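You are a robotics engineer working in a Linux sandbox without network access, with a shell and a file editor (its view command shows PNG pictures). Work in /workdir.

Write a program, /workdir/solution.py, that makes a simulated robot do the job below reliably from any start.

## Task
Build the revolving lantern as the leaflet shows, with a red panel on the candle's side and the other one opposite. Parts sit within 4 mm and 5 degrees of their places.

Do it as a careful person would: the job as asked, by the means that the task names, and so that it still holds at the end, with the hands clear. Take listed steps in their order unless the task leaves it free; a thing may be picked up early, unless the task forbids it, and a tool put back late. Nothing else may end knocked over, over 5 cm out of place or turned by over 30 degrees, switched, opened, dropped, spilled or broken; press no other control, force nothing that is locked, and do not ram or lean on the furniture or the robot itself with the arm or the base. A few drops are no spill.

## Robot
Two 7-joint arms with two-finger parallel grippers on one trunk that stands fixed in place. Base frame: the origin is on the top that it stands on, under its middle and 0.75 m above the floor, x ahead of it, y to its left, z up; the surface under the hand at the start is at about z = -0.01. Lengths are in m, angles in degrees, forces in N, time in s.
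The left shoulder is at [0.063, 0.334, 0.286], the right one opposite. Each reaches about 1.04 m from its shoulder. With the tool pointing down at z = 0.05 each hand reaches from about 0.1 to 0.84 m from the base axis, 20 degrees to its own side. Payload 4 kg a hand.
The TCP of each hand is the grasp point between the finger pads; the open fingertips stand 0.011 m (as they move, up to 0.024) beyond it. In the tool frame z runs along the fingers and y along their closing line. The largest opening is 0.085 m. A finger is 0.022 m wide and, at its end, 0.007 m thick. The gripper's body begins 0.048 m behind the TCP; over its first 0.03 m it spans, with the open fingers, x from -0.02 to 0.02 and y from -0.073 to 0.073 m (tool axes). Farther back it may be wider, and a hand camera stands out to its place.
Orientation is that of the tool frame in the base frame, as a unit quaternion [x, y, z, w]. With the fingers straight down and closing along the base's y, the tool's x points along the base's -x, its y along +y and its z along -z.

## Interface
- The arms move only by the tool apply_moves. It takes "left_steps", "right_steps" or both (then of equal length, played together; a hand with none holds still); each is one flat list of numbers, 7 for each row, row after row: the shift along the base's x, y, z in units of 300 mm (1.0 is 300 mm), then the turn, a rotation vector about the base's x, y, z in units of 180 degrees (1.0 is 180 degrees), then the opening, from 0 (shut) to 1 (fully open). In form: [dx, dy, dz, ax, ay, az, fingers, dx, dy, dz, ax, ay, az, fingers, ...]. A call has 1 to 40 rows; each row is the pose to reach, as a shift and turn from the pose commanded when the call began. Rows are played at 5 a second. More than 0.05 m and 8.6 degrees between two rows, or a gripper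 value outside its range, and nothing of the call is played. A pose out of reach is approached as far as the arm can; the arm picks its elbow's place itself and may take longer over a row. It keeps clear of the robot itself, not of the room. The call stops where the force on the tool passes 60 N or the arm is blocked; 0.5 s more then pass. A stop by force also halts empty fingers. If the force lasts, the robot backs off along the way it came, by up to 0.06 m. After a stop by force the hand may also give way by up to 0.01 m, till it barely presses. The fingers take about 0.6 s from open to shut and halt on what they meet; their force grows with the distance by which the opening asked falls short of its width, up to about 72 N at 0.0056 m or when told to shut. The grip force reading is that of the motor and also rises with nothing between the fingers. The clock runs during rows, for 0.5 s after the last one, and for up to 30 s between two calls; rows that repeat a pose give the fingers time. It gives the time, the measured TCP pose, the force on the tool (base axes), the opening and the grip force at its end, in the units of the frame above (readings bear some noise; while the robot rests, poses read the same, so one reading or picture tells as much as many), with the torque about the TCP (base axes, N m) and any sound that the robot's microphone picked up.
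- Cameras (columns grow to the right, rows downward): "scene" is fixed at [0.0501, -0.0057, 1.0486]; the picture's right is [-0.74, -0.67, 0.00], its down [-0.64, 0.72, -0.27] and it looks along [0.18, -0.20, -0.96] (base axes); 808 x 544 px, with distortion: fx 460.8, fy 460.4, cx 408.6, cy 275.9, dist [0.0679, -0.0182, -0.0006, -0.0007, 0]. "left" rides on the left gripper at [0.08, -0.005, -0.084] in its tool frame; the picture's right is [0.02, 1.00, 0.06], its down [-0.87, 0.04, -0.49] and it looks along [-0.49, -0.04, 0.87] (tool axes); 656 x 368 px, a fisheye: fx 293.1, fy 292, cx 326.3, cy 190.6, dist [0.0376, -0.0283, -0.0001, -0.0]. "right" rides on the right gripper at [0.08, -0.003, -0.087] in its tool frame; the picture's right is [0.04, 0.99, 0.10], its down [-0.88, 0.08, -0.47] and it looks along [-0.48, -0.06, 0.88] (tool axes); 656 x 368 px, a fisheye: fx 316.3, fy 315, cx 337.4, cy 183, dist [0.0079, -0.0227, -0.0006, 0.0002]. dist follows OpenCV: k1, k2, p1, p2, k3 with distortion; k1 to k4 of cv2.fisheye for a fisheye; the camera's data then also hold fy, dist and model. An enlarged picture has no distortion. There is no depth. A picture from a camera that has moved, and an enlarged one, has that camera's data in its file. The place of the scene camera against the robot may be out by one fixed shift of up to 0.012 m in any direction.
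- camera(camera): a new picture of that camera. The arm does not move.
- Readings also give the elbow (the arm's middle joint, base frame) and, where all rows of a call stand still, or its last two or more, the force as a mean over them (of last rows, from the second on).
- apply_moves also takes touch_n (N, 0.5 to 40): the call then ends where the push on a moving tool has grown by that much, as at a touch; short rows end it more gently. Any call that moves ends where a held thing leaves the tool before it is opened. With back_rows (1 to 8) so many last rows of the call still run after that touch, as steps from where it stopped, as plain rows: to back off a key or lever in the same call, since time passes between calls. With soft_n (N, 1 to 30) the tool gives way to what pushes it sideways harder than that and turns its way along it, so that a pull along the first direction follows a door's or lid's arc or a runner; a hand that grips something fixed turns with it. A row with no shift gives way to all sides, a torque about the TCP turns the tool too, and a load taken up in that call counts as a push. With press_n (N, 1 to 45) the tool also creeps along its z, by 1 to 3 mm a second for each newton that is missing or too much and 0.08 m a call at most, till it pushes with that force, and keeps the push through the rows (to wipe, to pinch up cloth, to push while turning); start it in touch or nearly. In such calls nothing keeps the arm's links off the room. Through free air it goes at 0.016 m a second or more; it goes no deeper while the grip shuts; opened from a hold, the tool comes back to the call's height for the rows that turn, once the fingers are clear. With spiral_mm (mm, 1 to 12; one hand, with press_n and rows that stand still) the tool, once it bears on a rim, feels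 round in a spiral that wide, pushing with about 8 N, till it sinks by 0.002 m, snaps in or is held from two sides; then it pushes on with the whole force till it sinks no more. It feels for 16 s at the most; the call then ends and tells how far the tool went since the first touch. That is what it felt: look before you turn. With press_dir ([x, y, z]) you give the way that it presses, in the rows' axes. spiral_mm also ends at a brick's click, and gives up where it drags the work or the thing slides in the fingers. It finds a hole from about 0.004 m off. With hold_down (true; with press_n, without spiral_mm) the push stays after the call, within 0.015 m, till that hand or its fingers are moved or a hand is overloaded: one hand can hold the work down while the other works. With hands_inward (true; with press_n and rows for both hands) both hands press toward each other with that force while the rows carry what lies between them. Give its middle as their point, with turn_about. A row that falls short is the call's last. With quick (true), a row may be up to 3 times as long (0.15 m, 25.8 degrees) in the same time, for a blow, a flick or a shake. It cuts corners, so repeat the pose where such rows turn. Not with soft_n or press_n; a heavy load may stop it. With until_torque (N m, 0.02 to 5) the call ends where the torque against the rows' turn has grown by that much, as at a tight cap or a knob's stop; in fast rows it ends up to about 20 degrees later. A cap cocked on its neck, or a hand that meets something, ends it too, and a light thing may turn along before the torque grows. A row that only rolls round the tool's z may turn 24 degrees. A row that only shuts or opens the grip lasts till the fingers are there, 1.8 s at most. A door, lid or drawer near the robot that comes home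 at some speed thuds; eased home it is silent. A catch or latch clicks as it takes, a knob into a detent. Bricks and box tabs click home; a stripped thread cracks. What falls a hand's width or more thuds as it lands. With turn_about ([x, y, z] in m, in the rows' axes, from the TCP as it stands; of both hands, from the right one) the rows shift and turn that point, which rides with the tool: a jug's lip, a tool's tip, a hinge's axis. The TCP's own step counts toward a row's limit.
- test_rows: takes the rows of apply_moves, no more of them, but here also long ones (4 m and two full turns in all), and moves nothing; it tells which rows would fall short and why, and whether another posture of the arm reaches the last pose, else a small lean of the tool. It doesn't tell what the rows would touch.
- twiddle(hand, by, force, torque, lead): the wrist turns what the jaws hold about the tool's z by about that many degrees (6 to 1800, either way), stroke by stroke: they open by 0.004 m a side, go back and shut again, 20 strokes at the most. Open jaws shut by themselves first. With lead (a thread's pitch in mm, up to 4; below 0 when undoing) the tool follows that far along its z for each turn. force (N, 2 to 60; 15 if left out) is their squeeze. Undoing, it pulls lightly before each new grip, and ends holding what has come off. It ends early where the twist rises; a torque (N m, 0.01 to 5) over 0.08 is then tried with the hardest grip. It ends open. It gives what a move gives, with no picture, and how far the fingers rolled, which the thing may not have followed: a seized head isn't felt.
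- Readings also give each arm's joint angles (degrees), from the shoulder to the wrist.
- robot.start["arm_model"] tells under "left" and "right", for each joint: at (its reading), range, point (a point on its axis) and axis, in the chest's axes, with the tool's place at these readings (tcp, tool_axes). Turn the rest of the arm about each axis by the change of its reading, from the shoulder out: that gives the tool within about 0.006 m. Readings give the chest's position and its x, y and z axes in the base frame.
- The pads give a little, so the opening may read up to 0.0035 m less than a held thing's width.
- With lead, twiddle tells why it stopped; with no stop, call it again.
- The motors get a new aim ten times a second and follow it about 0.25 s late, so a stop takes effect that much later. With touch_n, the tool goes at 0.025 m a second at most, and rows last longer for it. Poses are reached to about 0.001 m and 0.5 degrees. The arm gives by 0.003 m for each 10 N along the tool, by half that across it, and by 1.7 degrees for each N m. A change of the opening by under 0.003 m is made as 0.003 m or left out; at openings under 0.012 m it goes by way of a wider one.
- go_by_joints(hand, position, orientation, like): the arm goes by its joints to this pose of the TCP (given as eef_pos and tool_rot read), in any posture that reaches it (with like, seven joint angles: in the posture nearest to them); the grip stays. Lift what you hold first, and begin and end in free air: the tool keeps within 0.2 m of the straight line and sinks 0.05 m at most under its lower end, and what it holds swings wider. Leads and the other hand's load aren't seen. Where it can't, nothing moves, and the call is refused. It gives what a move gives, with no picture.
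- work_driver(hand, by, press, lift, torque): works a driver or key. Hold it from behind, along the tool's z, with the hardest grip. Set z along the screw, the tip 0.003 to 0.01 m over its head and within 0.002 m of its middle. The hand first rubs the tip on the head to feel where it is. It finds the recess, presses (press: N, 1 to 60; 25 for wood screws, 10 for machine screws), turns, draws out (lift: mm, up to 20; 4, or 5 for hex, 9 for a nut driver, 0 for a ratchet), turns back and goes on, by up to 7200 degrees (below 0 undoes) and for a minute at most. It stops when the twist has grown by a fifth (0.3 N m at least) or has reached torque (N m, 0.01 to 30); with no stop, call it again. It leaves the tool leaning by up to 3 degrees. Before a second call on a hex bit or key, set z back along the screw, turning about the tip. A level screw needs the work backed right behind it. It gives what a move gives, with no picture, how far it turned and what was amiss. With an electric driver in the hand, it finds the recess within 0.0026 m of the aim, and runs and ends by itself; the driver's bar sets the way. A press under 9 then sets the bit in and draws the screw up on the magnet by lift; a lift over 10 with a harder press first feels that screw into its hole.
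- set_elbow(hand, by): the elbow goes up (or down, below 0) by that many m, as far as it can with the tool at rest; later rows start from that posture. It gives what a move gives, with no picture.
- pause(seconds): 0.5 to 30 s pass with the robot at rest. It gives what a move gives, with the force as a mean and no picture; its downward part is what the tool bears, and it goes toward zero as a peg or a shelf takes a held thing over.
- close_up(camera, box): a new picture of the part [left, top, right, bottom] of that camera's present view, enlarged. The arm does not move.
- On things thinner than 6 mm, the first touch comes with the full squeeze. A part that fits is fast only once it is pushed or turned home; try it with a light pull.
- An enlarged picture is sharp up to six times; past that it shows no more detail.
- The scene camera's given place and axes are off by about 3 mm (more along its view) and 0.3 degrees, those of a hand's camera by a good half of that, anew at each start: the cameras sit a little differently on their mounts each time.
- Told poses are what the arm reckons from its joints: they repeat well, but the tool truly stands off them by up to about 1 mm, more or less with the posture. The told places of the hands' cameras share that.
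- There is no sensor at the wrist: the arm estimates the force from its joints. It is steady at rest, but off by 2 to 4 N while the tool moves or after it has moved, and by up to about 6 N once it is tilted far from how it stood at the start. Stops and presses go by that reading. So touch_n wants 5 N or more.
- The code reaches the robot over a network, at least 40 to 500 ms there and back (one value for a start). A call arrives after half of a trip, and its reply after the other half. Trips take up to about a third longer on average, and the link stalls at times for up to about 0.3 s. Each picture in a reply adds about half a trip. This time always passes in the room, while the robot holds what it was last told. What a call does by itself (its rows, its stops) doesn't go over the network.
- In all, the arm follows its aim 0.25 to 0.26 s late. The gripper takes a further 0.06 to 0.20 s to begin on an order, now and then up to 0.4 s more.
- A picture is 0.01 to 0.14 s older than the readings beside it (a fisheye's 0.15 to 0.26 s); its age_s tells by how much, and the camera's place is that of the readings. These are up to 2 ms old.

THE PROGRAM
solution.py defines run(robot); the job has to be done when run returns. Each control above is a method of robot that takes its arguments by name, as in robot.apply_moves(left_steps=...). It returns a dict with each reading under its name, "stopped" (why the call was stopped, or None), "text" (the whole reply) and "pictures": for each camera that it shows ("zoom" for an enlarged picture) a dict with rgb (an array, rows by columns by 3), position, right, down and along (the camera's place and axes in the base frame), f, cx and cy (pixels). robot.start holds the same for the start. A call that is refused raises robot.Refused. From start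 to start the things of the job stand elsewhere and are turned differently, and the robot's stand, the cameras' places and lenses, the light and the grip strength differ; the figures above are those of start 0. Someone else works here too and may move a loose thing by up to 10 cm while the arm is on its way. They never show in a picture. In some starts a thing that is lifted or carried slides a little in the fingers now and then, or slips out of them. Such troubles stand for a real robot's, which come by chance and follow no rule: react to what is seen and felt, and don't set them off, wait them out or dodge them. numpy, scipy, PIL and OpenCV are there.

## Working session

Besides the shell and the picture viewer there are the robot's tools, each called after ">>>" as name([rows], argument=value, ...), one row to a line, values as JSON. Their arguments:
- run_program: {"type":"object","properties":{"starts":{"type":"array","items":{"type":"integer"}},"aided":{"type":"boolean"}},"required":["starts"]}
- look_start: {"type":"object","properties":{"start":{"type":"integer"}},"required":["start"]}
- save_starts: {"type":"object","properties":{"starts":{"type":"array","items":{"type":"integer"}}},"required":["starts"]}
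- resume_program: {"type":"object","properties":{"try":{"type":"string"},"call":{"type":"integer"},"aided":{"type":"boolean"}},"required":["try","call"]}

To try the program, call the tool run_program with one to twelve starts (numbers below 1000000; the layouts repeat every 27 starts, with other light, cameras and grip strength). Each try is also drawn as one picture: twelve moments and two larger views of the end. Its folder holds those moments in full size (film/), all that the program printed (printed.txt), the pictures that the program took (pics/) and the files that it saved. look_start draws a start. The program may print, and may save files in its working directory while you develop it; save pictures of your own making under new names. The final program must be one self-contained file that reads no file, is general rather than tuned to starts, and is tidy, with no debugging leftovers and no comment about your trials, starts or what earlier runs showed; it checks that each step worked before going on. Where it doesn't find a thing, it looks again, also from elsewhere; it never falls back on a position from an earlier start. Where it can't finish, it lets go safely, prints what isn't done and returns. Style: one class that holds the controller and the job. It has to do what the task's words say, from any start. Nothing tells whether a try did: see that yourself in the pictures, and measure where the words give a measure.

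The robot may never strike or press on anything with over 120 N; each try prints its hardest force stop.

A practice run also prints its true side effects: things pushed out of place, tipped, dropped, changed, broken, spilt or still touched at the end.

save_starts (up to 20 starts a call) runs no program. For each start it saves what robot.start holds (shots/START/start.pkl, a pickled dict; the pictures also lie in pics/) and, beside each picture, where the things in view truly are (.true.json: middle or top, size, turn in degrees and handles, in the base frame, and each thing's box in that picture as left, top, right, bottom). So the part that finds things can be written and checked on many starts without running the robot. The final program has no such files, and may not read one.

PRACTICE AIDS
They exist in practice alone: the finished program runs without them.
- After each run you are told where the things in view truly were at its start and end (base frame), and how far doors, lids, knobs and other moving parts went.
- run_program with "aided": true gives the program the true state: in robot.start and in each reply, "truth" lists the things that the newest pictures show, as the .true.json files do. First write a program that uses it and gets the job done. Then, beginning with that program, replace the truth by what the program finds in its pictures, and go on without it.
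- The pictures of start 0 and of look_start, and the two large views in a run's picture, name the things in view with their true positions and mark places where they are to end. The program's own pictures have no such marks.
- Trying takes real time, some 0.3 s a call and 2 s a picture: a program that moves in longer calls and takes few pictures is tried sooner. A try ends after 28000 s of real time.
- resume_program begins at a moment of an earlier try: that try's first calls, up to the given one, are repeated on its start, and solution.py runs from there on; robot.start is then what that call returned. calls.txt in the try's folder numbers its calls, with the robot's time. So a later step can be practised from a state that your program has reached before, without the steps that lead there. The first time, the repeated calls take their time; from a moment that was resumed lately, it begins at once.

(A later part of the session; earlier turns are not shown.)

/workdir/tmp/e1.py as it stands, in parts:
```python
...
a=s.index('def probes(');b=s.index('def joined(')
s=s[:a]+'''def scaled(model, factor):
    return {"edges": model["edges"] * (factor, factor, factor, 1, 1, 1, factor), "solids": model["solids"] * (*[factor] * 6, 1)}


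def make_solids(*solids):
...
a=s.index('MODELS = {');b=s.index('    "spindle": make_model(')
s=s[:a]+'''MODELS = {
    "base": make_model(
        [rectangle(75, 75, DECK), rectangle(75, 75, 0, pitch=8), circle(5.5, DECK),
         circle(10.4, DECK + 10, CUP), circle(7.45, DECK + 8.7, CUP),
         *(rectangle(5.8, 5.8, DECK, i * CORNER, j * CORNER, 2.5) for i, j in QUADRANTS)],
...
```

```bash
cd /workdir && cat dev/debug.py mk.sh dev/sum.py tmp/ed.py; ls runs | tail -20
```

```text
# ======== development wrapper
import pickle,time,traceback,inspect
np.set_printoptions(precision=1,suppress=True,linewidth=200)
_LOG=dict(views=[],fits=[],calls=[]);_F=open('log.txt','w');_B=[None];_T0=time.time()
def _say(*a):
    print(f"{_B[0].readings['time_s']:6.1f}",*a,file=_F,flush=True)
class _Robot:
    def __init__(s,r): s.r=r;s.start=r.start;s.Refused=r.Refused;s.last=None
    def __getattr__(s,n):
        def f(**kw):
            r=getattr(s.r,n)(**kw);s.last=r;s.kw=kw;_LOG['calls'].append(n)
            if r.get('stopped'): _say('  STOP',n,r['stopped'])
            x=[l for l in r['text'].split('\n') if not l.startswith(('left','right','time_s','chest'))]
            if x and n not in('close_up','camera'): _say('  TEXT',' / '.join(x)[:300])
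            return r
        return f
_match=match;_fit=fit;_depth=[0]
def _rec(fn,view,model,p0,a,k,res):
    who=inspect.stack()[2];tag=who.function;nm=who.frame.f_locals.get('name','')
    _LOG['fits'].append(dict(view=view['id'],tag=tag,name=nm,fn=fn,model=model,args=a,kw=k,res=res,p0=p0))
    if tag not in('locate','measure_base'):
        d=step_between(p0,res[0]);_say(f"   fit#{len(_LOG['fits'])-1} v{view['id']} {tag} {nm} share {res[2]:.2f} size {res[1]:.3f} d",d[:3]*1000,d[3:]/DEG)
def match(view,model,*a,**k):
    _depth[0]+=1;res=_match(view,model,*a,**k);_depth[0]-=1;_rec('match',view,model,a[0][0],a,k,res);return res
def fit(view,model,*a,**k):
    res=_fit(view,model,*a,**k)
    if not _depth[0]: _rec('fit',view,model,a[0],a,k,res)
    return res
def _fmt(v):
    if isinstance(v,np.ndarray) and v.shape==(4,4): return f'<{v[0,3]*1000:.1f} {v[1,3]*1000:.1f} {v[2,3]*1000:.1f} y{heading(v)/DEG:.1f} t{np.degrees(np.arcsin(v[2,0])):.1f}>'
    if isinstance(v,(float,np.floating)): return f'{v:.4f}'
    if isinstance(v,(str,int,bool,np.bool_)) or v is None: return str(v)
    return '.'
def _wrap(n):
    g=getattr(LanternBuilder,n)
    def f(self,*a,**k):
        if n=='build_in':
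            pickle.dump({k:v for k,v in self.__dict__.items() if k not in('robot','readings')},open(f"state_{len(_LOG['calls'])}.pkl",'wb'))
            _say('=====',a[0],'call',len(_LOG['calls']),'real',round(time.time()-_T0))
        try: r=g(self,*a,**k)
        except RuntimeError as e: _say(' !',n,e);raise
        x=''
        if n in('set_fingers','feel_down'): x=f"w {self.readings[a[0]+'_gripper_width']} g {self.readings[a[0]+'_gripper_force']} F {self.readings[a[0]+'_force']} e {step_between(self.aim[a[0]],self.tool(a[0]))*([1000]*3+[57.3]*3)}"
        if n=='swing': x=f"q {self.readings[a[0]+'_joint angles']}"
        if n=='locate' and r: x=_fmt(self.where(a[0]))
        if n=='measure_base': x=f'size {self.size:.4f} table {self.table:.4f} '+_fmt(self.where('base'))
        _say(' ',n,*map(_fmt,a),'->',_fmt(r),x);return r
    setattr(LanternBuilder,n,f)
for _n in 'build_in swing set_fingers feel_down locate measure_base rack_follows grasp insert draw_out calibrate recover take'.split():
    if hasattr(LanternBuilder,_n): _wrap(_n)
_snap=LanternBuilder.snap
def _snap2(self,hand,points):
    v=_snap(self,hand,points);v['id']=len(_LOG['views']);r=self.robot.last
    cv2.imwrite(f"v{v['id']}.png",r['pictures']['zoom']['rgb'][:,:,::-1])
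    _LOG['views'].append(dict({k:x for k,x in v.items() if k!='image'},truth=r.get('truth'),box=self.robot.kw['box'],told=camera_pose(r['pictures']['zoom']),t=self.readings['time_s'],points=points[::10],size=self.size,table=self.table))
    return v
LanternBuilder.snap=_snap2
def run(robot):
    B=_B[0]=LanternBuilder(_Robot(robot))
    try: MAIN(B)
    except Exception: print(traceback.format_exc()[-700:]);_say(traceback.format_exc())
    _LOG['lens']={h:{k:v for k,v in p.items() if k!='rgb'} for h,p in B.lens.items()};_LOG['mount']=B.mount;_LOG['told']=B.told_mount
    pickle.dump(_LOG,open('log.pkl','wb'));print('real',round(time.time()-_T0),'cpu',round(time.process_time()))
#!/bin/bash
# usage: mk.sh final | mk.sh 'python body of MAIN(B)'
cd /workdir; cat dev/[a-z]_*.py > solution.py
if [ "$1" != final ]; then cat dev/debug.py >> solution.py; printf 'def MAIN(B):\n%s\n' "${1:-    B.run()}" >> solution.py; fi
python3 -m py_compile solution.py
import sys,re,glob
for pat in sys.argv[1:]:
  for d in sorted(glob.glob(f'/workdir/runs/{pat}')):
    out=[];cur=None;sh={}
    for l in open(d+'/log.txt'):
        w=l.split()
        if '=====' in l:
            m=re.search(r'===== (.*) call (\d+)',l);out.append(f"| {''.join(x[:2] for x in m[1].split())}@{m[2]}")
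        elif 'fit#' in l:
            m=re.search(r'fit#(\d+) v\d+ (\w+) (.*) share (\S+) size \S+ d \[(.*?)\] \[(.*?)\]',l);dd=[float(x) for x in m[5].split()];rr=[float(x) for x in m[6].split()]
            if m[2] in('fit_held','refit','fit_seated','calibrate'):
                if float(m[4])<0.6: out.append(f'low({m[2][-4:]}#{m[1]} {m[4]})')
                if m[2]!='calibrate' and (max(map(abs,dd))>(2.5 if m[2]!='fit_seated' else 1.5) or max(map(abs,rr[:2]))>2.5): out.append(f'mov({m[2][-4:]}#{m[1]} {" ".join(m[5].split())} r{max(map(abs,rr))})')
        elif ' feel_down ' in l and '0.0025 ->' in l: out.append(f"{w[2][0]}{float(l.split('->')[1].split()[0])*1000:.1f}")
        elif ' ! ' in l:
            t='!'+' '.join(w[3:])
            if out[-1:]!=[t]: out.append(t)
        elif 'STOP' in l and 'as much as was asked' not in l: out.append('STOP@'+w[0]+l.split(':',1)[1][:32].rstrip())
        elif 'measure_base ->' in l: out.append(f's{w[5]} z{w[7]}')
        elif ' draw_out ' in l: out.append('drawn')
        elif re.match(r'\w*Error|.*Refused',l): out.append(l.strip()[:150])
        if re.match(r' *\d+\.\d ',l): T=w[0]
    print(d.split('/')[-1],T,' '.join(out))
import re
def sub(f,a,b,n=1):
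    s=open('/workdir/dev/'+f).read();assert s.count(a)>=1,('missing',a[:60]);assert n==0 or s.count(a)==n,('many',a[:60],s.count(a));open('/workdir/dev/'+f,'w').write(s.replace(a,b))
def method(name,new,f='e_job.py',indent='    '):
    s=open('/workdir/dev/'+f).read()
    m=re.search(rf'^{indent}def {name}\(.*?(?=^\n+(?:{indent})?[^ \n]|\Z)',s,re.S|re.M);assert m,name
    open('/workdir/dev/'+f,'w').write(s[:m.start()]+(new.strip('\n')+'\n' if new else '')+(s[m.end():] if new else s[m.end():].lstrip('\n')))
def func(f,name,new): method(name,new,f,'')
014_start6
015_start1
015_start4
015_start9
016_start1
016_start2
016_start3
016_start4
016_start5
016_start9
017_start0
017_start10
017_start11
017_start12
017_start13
017_start28
017_start36
017_start6
017_start7
017_start8
```

```bash
cd /workdir && python3 dev/sum.py '017*'; cat dev/lib.py dev/show.py dev/crop.py dev/replay.py dev/plantest.py; df -h . | tail -1
```

```text
017_start0 752.9 s1.0632 z-0.0099 | ca@31 low(held#100 0.53) low(held#101 0.52) low(held#102 0.59) mov(held#102 1.8 2.4 0.4 r3.7) l0.8 | sp@59 l0.6 | dr@90 r0.2 | po1@119 r1.3 | po2@151 mov(efit#172 1.1 2.7 0.1 r0.2) r1.2 | po3@182 l0.7 | po4@214 l0.6 | yepa2@244 r0.5 mov(ated#229 0.1 2. 0. r1.0) | repa2@273 mov(held#234 -0.1 -1.4 -9. r0.2) mov(held#239 0.1 -0.6 -6.5 r0.2) r0.5 | repa1@300 r0.9 | yepa1@327 mov(held#261 11.7 -1. -5. r6.4) r1.5 | cr@356 r0.4
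017_start10 307.9 s1.0490 z-0.0022 | ca@32 mov(efit#98 -1. 2.8 0.3 r0.1) l9.7 l1.2 | sp@64 mov(efit#110 -1.4 -2.7 0.1 r0.1) low(ated#112 0.00) !the spindle does not stand in the post rack low(ated#117 0.00) !the spindle does not stand in the post rack low(ated#122 0.00) !the spindle does not stand in the post rack low(ated#127 0.00) !the spindle does not stand in the post rack low(ated#132 0.00) !the spindle does not stand in the post rack low(ated#137 0.00) !the spindle does not stand in the post rack RuntimeError: the spindle does not stand in the post rack
017_start11 929.5 s1.0221 z-0.0041 | ca@32 l9.3 l0.9 | sp@63 STOP@181.1 the held thing left the tool; t !the spindle slipped out of the right hand low(held#130 0.55) mov(held#131 0.1 -0.1 -6.3 r0.1) mov(held#132 0.4 -0.1 -7.7 r0.4) low(held#134 0.58) mov(held#135 0. -0.1 -6.3 r0.1) mov(held#136 0.2 -0.1 -7. r0.2) r4.0 | dr@116 l-0.1 | po1@144 !the right hand did not get where it was sent r2.1 | po2@178 r2.9 | po3@209 r1.5 | po4@239 drawn r1.6 | repa2@303 mov(ated#233 -3.9 -0. 0. r0.3) mov(held#235 0.2 -1.2 -9. r0.1) mov(held#236 -11.6 20.4 -9.8 r11.2) mov(held#239 0.3 -1.2 -9. r0.1) mov(held#240 -10.2 25.2 -9.6 r13.9) r-0.0 | yepa1@331 mov(efit#244 -2.9 0.1 0.1 r0.2) r0.1 | repa1@358 mov(held#262 -2.4 8.4 -10.4 r5.3) mov(held#265 0.1 -0.5 -4.4 r0.2) mov(held#266 0.2 -0.7 -5.3 r0.3) r-0.2 | yepa2@385 r1.2 | cr@412 low(efit#292 0.53) r1.4
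017_start12 1127.6 s0.9327 z-0.0090 | ca@32 mov(efit#96 0.3 2.8 0.1 r0.1) r1.2 | sp@60 r0.4 | dr@91 l-0.5 | po1@120 l2.1 | po2@151 l2.8 | po3@181 l2.1 | po4@211 drawn r0.8 | yepa2@294 mov(held#222 0. -0.4 -4. r0.2) mov(held#226 -0. -0.4 -4. r0.2) r0.6 | repa2@322 mov(held#235 -0.6 0.1 -4.7 r0.2) mov(held#239 -0.4 0.1 -4.6 r0.2) mov(held#240 0.3 -10.5 -6.2 r6.0) r0.2 | repa1@349 mov(held#248 -0.3 -0.4 -6. r0.1) mov(held#249 -0.3 0. -7.3 r0.3) mov(held#253 -0.2 0.9 -2.7 r0.7) l0.2 | yepa1@378 l0.8 low(efit#268 0.58) mov(ated#269 0.1 -2.8 0. r1.4) | cr@404 low(efit#279 0.57) r0.8
017_start13 451.8 s0.9646 z-0.0053 | ca@32 l1.4 | sp@60 r1.3 | dr@94 l-0.2 | po1@121 l1.1 | po2@153 STOP@427.3 the held thing left the tool; t !the post 2 slipped out of the left hand low(ated#171 0.14) mov(ated#171 0.8 -0. -0.4 r3.6) low(ated#173 0.07) !no hand can carry the post 2 to its place RuntimeError: no hand can carry the post 2 to its place
017_start28 922.9 s0.9905 z-0.0070 | ca@32 r1.4 | sp@62 !the fingers did not shut on the spindle as they should mov(held#130 0.2 -0. -5.7 r0.3) low(held#133 0.13) low(held#134 0.50) mov(held#134 0.3 -0.4 -5.7 r0.3) low(held#135 0.57) r0.4 | dr@135 l-0.4 | po1@164 l1.1 | po2@195 l0.7 | po3@225 l0.7 | po4@255 drawn r0.7 | repa2@318 mov(held#234 -0.1 0.1 -6.2 r0.0) mov(held#238 -0. -0. -6.2 r0.0) mov(held#239 -0. -0. -6.2 r0.0) r0.5 mov(ated#242 3.3 0.4 0.2 r1.7) | repa1@346 mov(held#247 -0.1 0.2 -9.3 r0.1) mov(held#248 -0.3 1.3 -3.1 r0.6) mov(held#251 -0.1 0.1 -9.3 r0.1) mov(held#252 -0.2 1.2 -9. r0.6) r-0.7 mov(ated#255 3.4 0.4 0.2 r1.7) | yepa1@373 mov(held#260 -0.6 -0.1 -3.9 r0.3) mov(held#261 -1. -0.2 -2.9 r0.7) mov(held#264 -0.5 -0.1 -3.6 r0.2) mov(held#265 -1. -0.1 -2.6 r0.7) r2.9 | yepa2@400 mov(ated#271 -1.6 -0.1 0. r0.8) mov(held#277 0.4 0. -4.2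 r0.3) r0.8 | cr@427 low(efit#291 0.52) r1.1
017_start36 738.6 s1.0582 z-0.0072 | ca@32 low(held#100 0.54) low(held#101 0.54) low(held#102 0.54) l0.5 | sp@59 l0.7 | dr@90 l0.4 | po1@118 l2.8 | po2@149 l0.7 | po3@179 l0.8 | po4@209 l1.3 | yepa2@239 mov(held#221 -0.1 -0.1 -6.7 r0.0) mov(held#222 7. -3. 9.1 r4.1) mov(held#225 -0.3 0.1 -7.4 r0.0) mov(held#226 -1.7 0.7 -5.9 r1.0) r1.6 | repa2@268 mov(held#238 -0.2 0. -5. r0.1) mov(held#239 0.2 1. -4.1 r0.6) r0.9 mov(ated#242 -1.8 0.7 -0. r0.6) | yepa1@295 mov(held#251 0.1 -0. 3.3 r0.1) mov(held#252 3.5 -1.7 -7.2 r1.5) l1.0 mov(ated#255 -0.9 -2.1 -0. r1.1) | repa1@324 r0.7 | cr@352 r2.7 low(efit#279 0.59)
017_start6 980.1 s1.0522 z-0.0022 | ca@32 l1.2 | sp@60 r0.1 | dr@92 l1.2 | po1@120 !the two hands find no room at the post rack mov(efit#151 -4. -0.3 -0.1 r2.1) low(held#160 0.40) mov(held#161 -0.3 -0.1 -20.3 r0.2) mov(held#162 -0.3 -0.1 -20.3 r0.2) low(held#164 0.43) mov(held#165 -0.3 -0.1 -20.3 r0.2) mov(held#166 -0.3 -0. -20.3 r0.2) r3.5 | po2@170 r1.1 | po3@199 r1.0 | po4@229 mov(efit#208 -0.7 3.3 0.5 r0.2) mov(efit#217 0.7 -3.6 -0.1 r0.2) drawn low(held#220 0.44) mov(held#221 -0.4 -0.2 -5.5 r0.1) mov(held#222 -0.4 -0.2 -5.5 r0.1) low(held#224 0.46) mov(held#225 -0.5 -0.1 -5.5 r0.1) mov(held#226 -0.5 -0.1 -5.5 r0.1) r4.9 | yepa2@298 mov(held#234 -0.1 0.1 3.3 r0.1) mov(held#235 0.8 0.3 3.1 r0.5) mov(held#238 -0.1 0.1 2.6 r0.0) r0.2 | repa2@326 mov(held#247 0.8 -0.8 -7.2 r0.5) mov(efit#249 -0.5 2.7 0.3 r0.2) l1.6 | repa1@356 mov(held#261 -2.8 3.1 -13.6 r1.6) mov(held#264 0.7 0.3 -13.7 r0.4) mov(held#265 1.4 -2.1 -12.7 r1.1) l-0.3 | yepa1@385 low(efit#275 0.18) mov(efit#275 14. 4.9 0.2 r0.3) LookupError: the base is nowhere to be seen
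017_start7 243.1 s0.9342 z-0.0021 | ca@32 r0.8 | sp@59 low(ated#112 0.00) !the spindle does not stand in the post rack low(ated#117 0.00) !the spindle does not stand in the post rack low(ated#122 0.00) !the spindle does not stand in the post rack low(ated#124 0.59) low(ated#127 0.00) !the spindle does not stand in the post rack low(ated#132 0.00) !the spindle does not stand in the post rack low(ated#137 0.00) !the spindle does not stand in the post rack RuntimeError: the spindle does not stand in the post rack
017_start8 762.9 s1.0711 z-0.0067 | ca@31 r0.9 | sp@58 low(held#123 0.56) low(held#124 0.56) r0.4 | dr@89 r0.0 | po1@117 r1.1 | po2@149 l0.9 | po3@181 r0.8 | po4@212 r0.5 | yepa2@242 r1.0 | yepa1@270 r1.5 | repa2@297 mov(held#247 -1.8 -0.4 -6.7 r0.6) mov(held#248 -1.6 2.1 -7.6 r1.3) mov(held#251 -0.1 -0.8 -7.3 r0.2) r-0.3 mov(ated#255 -2.1 0.2 -0. r1.0) | repa1@324 r0.9 | cr@351 low(efit#278 0.59) r1.4
import pickle,json,glob,os,sys,time
for _f in sorted(glob.glob('/workdir/dev/[a-z]_*.py')): exec(compile(open(_f).read(),_f,'exec'))
np.set_printoptions(precision=3,suppress=True,linewidth=170)
def campose(p):
    C=np.eye(4);C[:3,:3]=Rotation.from_matrix(np.array([p['right'],p['down'],p['along']]).T).as_matrix();C[:3,3]=p['position'];return C
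def loadx(run,name):
    p=pickle.load(open(f'/workdir/runs/{run}/log.pkl','rb'))[name]
    p['rgb']=cv2.imread(f'/workdir/runs/{run}/{name}.png')[:,:,::-1]
    v=make_view(p,campose(p));v['raw']=p;v['rgb']=p['rgb'];return v
def draw(view,items,up=1):
    im=cv2.resize(np.ascontiguousarray(view['rgb'][:,:,::-1]),None,fx=up,fy=up,interpolation=cv2.INTER_CUBIC)
    for model,pose,bodies in items:
        pts,px,n=edges_in_view(view,model,pose,bodies)
        if not len(px): continue
        o,w=edge_offsets(view,px,n,2.0)
        for p,oo,ww in zip(px,o,w):
            cv2.circle(im,tuple(np.rint(((p+0.5)*up-0.5)*8).astype(int)),9,(0,255,0) if abs(oo)<1.1 and ww>0.25 else (255,0,255),-1,cv2.LINE_AA,3)
    return im
def rectify(view,plane,x0,x1,y0,y1,res):
    xs=np.arange(x0,x1,res);ys=np.arange(y1,y0,-res)
    X,Y=np.meshgrid(xs,ys)
    px=project(view,apply(plane,np.dstack([X,Y,0*X])*MM))
    return cv2.remap(np.ascontiguousarray(view['rgb'][:,:,::-1]),px.astype(np.float32),None,cv2.INTER_CUBIC)
def scan(view,pose,k,a,b,thr=2.5):
    "edge places along the line a->b (nominal mm)"
    a=np.array(a,float);b=np.array(b,float)
    n=int(np.linalg.norm(np.diff(project(view,apply(pose,np.array([a,b])*MM*k)),axis=0))*4)
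    P=a+(b-a)*np.linspace(0,1,n)[:,None];px=project(view,apply(pose,P*MM*k));t=unit(px[-1]-px[0])[::-1]*(1,-1)
    pr=np.mean([cv2.remap(view['image'],(px+s*t)[None].astype(np.float32),None,cv2.INTER_LINEAR)[0] for s in range(-3,4)],0)
    from scipy.ndimage import gaussian_filter1d as g
    s=np.linalg.norm(g(pr,2.5,axis=0,order=1),axis=1)*4;ax=np.argmax(abs(b-a))
    return ' '.join(f'{P[i,ax]:.2f}({s[i]:.0f})' for i in range(1,n-1) if s[i]>thr and s[i]>=s[i-1] and s[i]>s[i+1])
def tile(ims,c,sc=1):
    ims=[cv2.resize(i,None,fx=sc,fy=sc,interpolation=cv2.INTER_AREA) for i in ims]
    h=max(i.shape[0] for i in ims);w=max(i.shape[1] for i in ims)
    ims=[cv2.copyMakeBorder(i,0,h-i.shape[0],0,w-i.shape[1],0) for i in ims]
    while len(ims)%c: ims.append(np.zeros_like(ims[0]))
    return np.vstack([np.hstack(ims[i:i+c]) for i in range(0,len(ims),c)])
def loadrun(run):
    L=pickle.load(open(f'/workdir/runs/{run}/log.pkl','rb'));L['run']=run;return L
def getview(L,i):
    v=dict(L['views'][i]);v['rgb']=cv2.imread(f"/workdir/runs/{L['run']}/v{i}.png")[:,:,::-1]
    v['image']=make_view(dict(rgb=v['rgb'],f=1,cx=0,cy=0),None)['image'];return v
TN={'base':'lantern base','post rack':'post rack','panel rack':'panel rack','crown':'lantern crown','drum':'fish drum','candle':'short candle'}
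def blank():
    return LanternBuilder(SimpleNamespace(start=pickle.load(open('/workdir/shots/0/start.pkl','rb'))))
# usage: show.py run fit,fit,... [cols] [scale]
exec(open('/workdir/dev/lib.py').read())
L=loadrun(sys.argv[1]);ims=[]
for a in sys.argv[2].split(','):
    if a[0]=='v': v=getview(L,int(a[1:]));im=draw(v,[])
    else:
        fs=[L['fits'][int(i)] for i in a.split('+')];v=getview(L,fs[0]['view'])
        im=draw(v,[(scaled(f['model'],f['res'][1]),f['res'][0],f['args'][1]) for f in fs])
    cv2.putText(im,a,(5,22),0,0.7,(0,255,255),2);ims.append(im)
cv2.imwrite('/workdir/tmp/a.png',tile(ims,int(sys.argv[3]) if sys.argv[3:] else min(len(ims),2),float(sys.argv[4]) if sys.argv[4:] else 1))
# usage: crop.py run:fit,run:fit  [cols] -- crops round the model, raw + overlay
exec(open('/workdir/dev/lib.py').read())
ims=[];R={}
for a in sys.argv[1].split(','):
    r,i=a.split(':');L=R.get(r) or R.setdefault(r,loadrun(r));f=L['fits'][int(i)];v=getview(L,f['view'])
    m=scaled(f['model'],f['res'][1]);px=project(v,apply(f['res'][0],bounds(m)));c=(px.min(0)+px.max(0))/2;h=np.ptp(px,axis=0).max()*0.62
    up=int(np.ceil(160/h));x0,y0=np.maximum((c-h)*up,0).astype(int);n=int(2*h*up)
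    for it in ([],[(m,f['res'][0],f['args'][1])]):
        im=draw(v,it,up)[y0:y0+n,x0:x0+n];im=cv2.resize(im,None,fx=320/n,fy=320/n,interpolation=cv2.INTER_AREA);cv2.putText(im,a[4:],(3,14),0,0.45,(0,255,255),1);ims.append(im)
cv2.imwrite('/workdir/tmp/a.png',tile(ims,int(sys.argv[2]) if sys.argv[2:] else 4))
# replays logged fits of some kinds with the present code
exec(open('/workdir/dev/lib.py').read())
np.set_printoptions(precision=1)
_m=match;R=[]
def match(*a,**k):
    r=_m(*a,**k);R.append(r);return r
what=sys.argv[1];S={}
for run in sys.argv[2:]:
    L=loadrun(os.path.basename(run));B=blank();first={};done=set()
    for i,f in enumerate(L['fits']):
        n=f['name']
        if f['tag']!='fit_held' and n!='base': first.pop(n,None)
        if f['tag']!=what or (f['view'],n) in done: continue
        done.add((f['view'],n));v=getview(L,f['view']);B.size=v['size'];B.things={};B.screens=lambda *a:f['args'][1];R.clear()
        if what=='fit_held':
            B.note(n,v['hand'],first.setdefault(n,inverse(v['tool'])@f['p0']));B.fit_held(v,n)
            d=step_between(v['tool']@first[n],v['tool']@B.things[n].pose);ac=v['tool'][:3,1];al=np.cross(ac,(0,0,1));sh=[r[2] for r in R];k=np.argmax(np.array(sh)-(0,.04,.08))
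            S.setdefault(kind_of(n),[]).append((sh[k],d[:3]@al*1000,d[:3]@ac*1000,d[2]*1000,d[3:]@ac/DEG))
            if k or sh[k]<0.6: print(run[-9:],i,n,'%.2f %.2f %.2f'%tuple(sh),np.array(S[kind_of(n)][-1][1:]))
        elif what=='fit_seated':
            B.note(n,None,f['p0'])
            try: B.fit_seated(v,n)
            except RuntimeError: pass
            sh=R[0][2];S.setdefault(kind_of(n),[]).append((sh,f['res'][2]))
            if sh<0.65: print(run[-9:],i,n,'%.2f was %.2f'%(sh,f['res'][2]))
        else:
            m=f['model'] if n=='base' else {**f['model'],'edges':B.model(kind_of(n))['edges']}
            P,k,sh=match(v,m,*f['args']);S.setdefault(kind_of(n),[]).append((sh,f['res'][2]))
            if sh<0.6: print(run[-9:],i,n,'%.2f was %.2f'%(sh,f['res'][2]))
np.set_printoptions(precision=2)
for k,s in S.items(): print(k,len(s),np.median(s,0),np.std(s,0))
exec(open('/workdir/dev/lib.py').read())
def from_truth(k,jit=0,rng=None):
    st=pickle.load(open(f'/workdir/shots/{k}/start.pkl','rb'))
    B=LanternBuilder(SimpleNamespace(start=st))
    T=[]
    for f in glob.glob(f'/workdir/shots/{k}/pics/*.true.json'):
        for t in json.load(open(f))['things']:
            if not any(u['name']==t['name'] and u['centre']==t['centre'] for u in T): T.append(t)
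    g=lambda n:[t for t in T if t['name']==n]
    b=g('lantern base')[0];B.size=b['size'][0]/0.15;B.table=b['foot_top_z'][0]
    for n,tn,dy in(('base','lantern base',-90),('post rack','post rack',0),('panel rack','panel rack',0),('crown','lantern crown',0),('drum','fish drum',0),('candle','short candle',0)):
        if g(tn): t=g(tn)[0];B.note(n,None,shift(*t['centre'][:2],B.table)@turn('z',(t['yaw']+dy)*DEG))
    if 'post rack' not in B.things:
        P=np.array(sorted([t['centre'] for t in g('lantern post')+g('spindle')],key=lambda c:c[1]));d=P[-1]-P[0];print('derived from',len(P))
        B.note('post rack',None,shift(*P.mean(0)[:2],B.table)@turn('z',np.arctan2(d[1],d[0])))
    if 'panel rack' not in B.things:
        P=g('red panel')+g('yellow panel');print('panels derived from',len(P))
        if P: B.note('panel rack',None,shift(*np.mean([t['centre'] for t in P],0)[:2],B.table)@turn('z',P[0]['yaw']*DEG))
    rack=B.where('post rack');seats=sorted(B.rack_seats('post rack'),key=lambda s:-(rack@s)[1,3])
    sp=g('spindle');i=int(np.argmin([np.linalg.norm((rack@s)[:2,3]-sp[0]['centre'][:2]) for s in seats])) if sp else 2
    B.note('spindle','post rack',seats.pop(i))
    for n,s in enumerate(seats,1): B.note(f'post {n}','post rack',s)
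    if 'panel rack' in B.things:
        for n,s in zip(('red panel 1','yellow panel 1','yellow panel 2','red panel 2'),B.rack_seats('panel rack')): B.note(n,'panel rack',s)
    return B
if __name__=='__main__':
  for k in (map(int,sys.argv[1:]) if sys.argv[1:] else range(14)):
    B=from_truth(k);out=[];t0=time.time()
    for name,seat in B.steps():
        if name not in B.things: out.append('?');continue
        try:
            pl=B.plan_grips(name,B.where('base')@seat);c,h,G=pl[0]
            out.append(f'{name[:2]}:{h[0]}{np.degrees(np.arcsin(G[2,0])):.0f}/{c:.1f}')
            if name=='post 4':
                h,G,br=B.plan_bracing(name,pl);out.append(f'[{h[0]}{np.degrees(np.arcsin(G[2,0])):.0f}]')
        except RuntimeError as e: out.append('FAIL '+str(e))
        B.note(name,'base',seat)
    print(k,' '.join(out),round(time.time()-t0))
/dev/vda        252G  3.6G   78G   5% /
```

```bash
cd /workdir && python3 dev/show.py 017_start7 110,111+112 2 0.8 && cp tmp/a.png tmp/b.png && python3 dev/show.py 017_start10 110,111+112 2 0.8 && python3 -c "
import cv2,numpy as np
cv2.imwrite('/workdir/tmp/a.png',np.vstack([cv2.imread('/workdir/tmp/b.png'),cv2.imread('/workdir/tmp/a.png')]))"; grep -n -A22 '===== spindle' runs/017_start28/log.txt | cut -c1-220; grep -n -A30 '===== yellow panel 1' runs/017_start6/log.txt | cut -c1-200
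```

```text
62: 147.4 ===== spindle call 62 real 166
63- 150.7   set_fingers right 0.0200 -> None w 0.0204 g 0.0 F [-0.7, -2.0, -3.0] e [-0.3 -0.2 -0.2  0.3  0.1 -0.1]
64- 160.0   swing right <232.8 327.4 214.9 y93.4 t24.0> -> None q [70.4, 39.6, -1.4, 71.5, -11.1, 47.1, 28.0]
65- 161.1    fit#111 v15 refit post rack share 0.97 size 1.000 d [ 0.7 -1.5 -0. ] [ 0.1 -0.   0.4]
66- 164.8    fit#112 v16 refit post rack share 0.92 size 1.000 d [-0.1 -0.4  0. ] [ 0. -0.  0.]
67- 166.1    fit#113 v16 fit_seated spindle share 0.63 size 0.999 d [ 0.  -1.2  0. ] [0.3 0.2 0. ]
68- 169.4   feel_down right <233.3 323.9 92.6 y93.7 t24.3> -> -0.0007 w 0.0204 g 0.2 F [1.4, -1.8, -0.5] e [-0.   0.3 -0.7 -0.2  0.1  0. ]
69- 171.0   set_fingers right 0.0000 -> None w 0.0163 g 27.4 F [1.1, 0.0, -1.7] e [-0.1  0.1  0.5 -0.2  0.1  0. ]
70- 171.0  ! grasp the fingers did not shut on the spindle as they should
71- 171.0  ! take the fingers did not shut on the spindle as they should
72- 172.7   set_fingers right 0.0323 -> None w 0.0328 g 0.0 F [1.1, 0.0, -1.6] e [-0.2  0.1  0.5 -0.2  0.1  0. ]
73- 175.2   set_fingers right 0.0200 -> None w 0.0196 g 0.2 F [1.1, 0.1, -1.7] e [-0.2  0.1  0.5 -0.2  0.1  0. ]
74- 179.0    fit#114 v17 refit post rack share 0.97 size 1.000 d [0.3 0.3 0. ] [ 0.1 -0.  -0. ]
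75- 182.7    fit#115 v18 refit post rack share 0.92 size 1.001 d [-0.2 -0.4  0.1] [ 0. -0.  0.]
76- 184.0    fit#116 v18 fit_seated spindle share 0.61 size 0.999 d [ 0.4 -0.9 -0. ] [ 0.3  0.1 -0. ]
77- 187.2   feel_down right <233.7 324.2 92.6 y93.8 t24.3> -> -0.0003 w 0.0196 g 0.0 F [0.1, 0.2, -1.5] e [-0.3 -0.  -0.3  0.   0.1 -0. ]
78- 188.6   set_fingers right 0.0000 -> None w 0.0163 g 26.7 F [0.1, 0.4, -1.2] e [-0.3 -0.  -0.2  0.   0.1 -0. ]
79- 188.6  ! grasp the fingers did not shut on the spindle as they should
80- 188.6  ! take the fingers did not shut on the spindle as they should
81- 190.3   set_fingers right 0.0323 -> None w 0.0328 g 0.1 F [0.1, 0.3, -1.5] e [-0.4 -0.  -0.2  0.   0.1 -0. ]
82- 192.9   set_fingers right 0.0200 -> None w 0.0196 g 0.1 F [0.1, 0.3, -1.4] e [-0.4 -0.  -0.2  0.   0.1 -0. ]
83- 196.6    fit#117 v19 refit post rack share 0.99 size 1.000 d [-0.1  0.2  0. ] [ 0.1 -0.  -0.1]
84- 200.3    fit#118 v20 refit post rack share 0.95 size 1.000 d [-0.3 -0.1 -0. ] [-0. -0.  0.]
367: 810.8 ===== yellow panel 1 call 385 real 938
368- 810.8   set_fingers left 0.0198 -> None w 0.02 g 0.1 F [-1.5, 0.3, 1.4] e [-0.1  0.2 -0.1 -0.  -0.  -0. ]
369- 821.0   swing left <195.2 -195.1 214.5 y88.1 t-46.0> -> None q [62.3, 20.3, -2.8, 122.8, -106.5, 19.2, -52.4]
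370- 822.1    fit#269 v70 refit panel rack share 0.96 size 1.003 d [-0.2 -1.   0.5] [ 0.  -0.1  0.1]
371- 826.6    fit#270 v71 refit panel rack share 0.94 size 1.004 d [-0.   0.5  0.7] [ 0.1 -0.1  0. ]
372- 827.9    fit#271 v71 fit_seated yellow panel 1 share 0.85 size 1.003 d [-0.7 -0.2  0.8] [-0.1  0.1 -0.1]
373- 831.3   feel_down left <146.5 -288.8 115.8 y88.3 t-46.1> -> -0.0001 w 0.02 g 0.0 F [0.8, 0.9, 2.2] e [ 0.1 -0.7 -0.1  0.  -0.1 -0.2]
374- 832.9   set_fingers left 0.0000 -> None w 0.0036 g 88.2 F [-0.2, 0.7, 1.7] e [ 0.2 -0.5  0.1  0.1 -0.1 -0.1]
375- 832.9   grasp left yellow panel 1 <29.3 -0.0 113.0 y-0.0 t-46.0> -> None 
376- 834.5   take yellow panel 1 <316.6 -61.6 27.3 y13.5 t0.0> -> left 
377- 845.5   swing left <255.2 -182.6 264.6 y-51.7 t9.3> -> None q [66.5, 27.2, -1.0, 79.8, -3.1, 62.6, -13.9]
378- 850.8   swing left <288.1 -138.4 310.8 y-166.5 t-46.0> -> None q [87.2, 32.9, -2.4, 78.4, 46.3, 84.5, 65.5]
379- 851.9    fit#272 v72 fit_held yellow panel 1 share 0.88 size 1.003 d [0.2 0.1 0.6] [ 0.1 -0.  -0. ]
380- 851.9    fit#273 v72 fit_held yellow panel 1 share 0.88 size 1.001 d [-0.   0.1  0.7] [ 0.  0. -0.]
381- 851.9    fit#274 v72 fit_held yellow panel 1 share 0.91 size 1.006 d [0.7 0.2 0.6] [ 0.2 -0.4 -0. ]
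382- 851.9    fit#275 v72 refit base share 0.18 size 1.001 d [14.   4.9  0.2] [0.  0.  0.3]
383- 851.9   locate base . -> False 
384- 858.2   swing left <330.1 -61.0 471.9 y-90.0 t15.0> -> None q [47.5, 15.0, -1.8, 60.6, -9.4, 93.1, 39.0]
385- 859.3   locate base . -> False 
386- 867.4   swing left <230.3 362.1 471.9 y90.0 t15.0> -> None q [11.9, -17.4, -1.8, 91.9, 14.7, 108.5, -99.6]
387- 868.5   locate base . -> False 
388- 878.1   swing left <229.7 197.9 471.9 y-90.0 t15.0> -> None q [19.5, -17.5, 1.4, 92.0, -13.9, 100.4, 68.9]
389- 879.2   locate base . -> False 
390- 882.5   swing left <229.7 -82.1 471.9 y-90.0 t15.0> -> None q [61.0, 9.3, -2.3, 67.9, -6.2, 89.5, 26.1]
391- 883.6   locate base . -> False 
392- 889.8   swing left <280.0 620.0 360.0 y-0.0 t-0.0> -> None q [-52.2, 7.1, 1.0, 89.1, -0.1, 84.0, 53.4]
393- 898.3   swing right <222.6 -369.7 480.8 y-90.0 t15.0> -> None q [12.8, -18.3, -0.1, 90.7, 15.3, 110.3, -97.8]
394- 899.4   locate base . -> False 
395- 907.3   swing right <92.6 -609.7 480.8 y-90.0 t15.0> -> None q [-77.3, -13.8, 2.7, 87.9, 3.1, 91.2, -9.5]
396- 908.4   locate base . -> False 
397- 913.1   swing right <392.6 -609.7 480.8 y-90.0 t15.0> -> None q [-33.3, 11.7, -3.1, 63.2, 13.7, 97.2, -57.2]
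```

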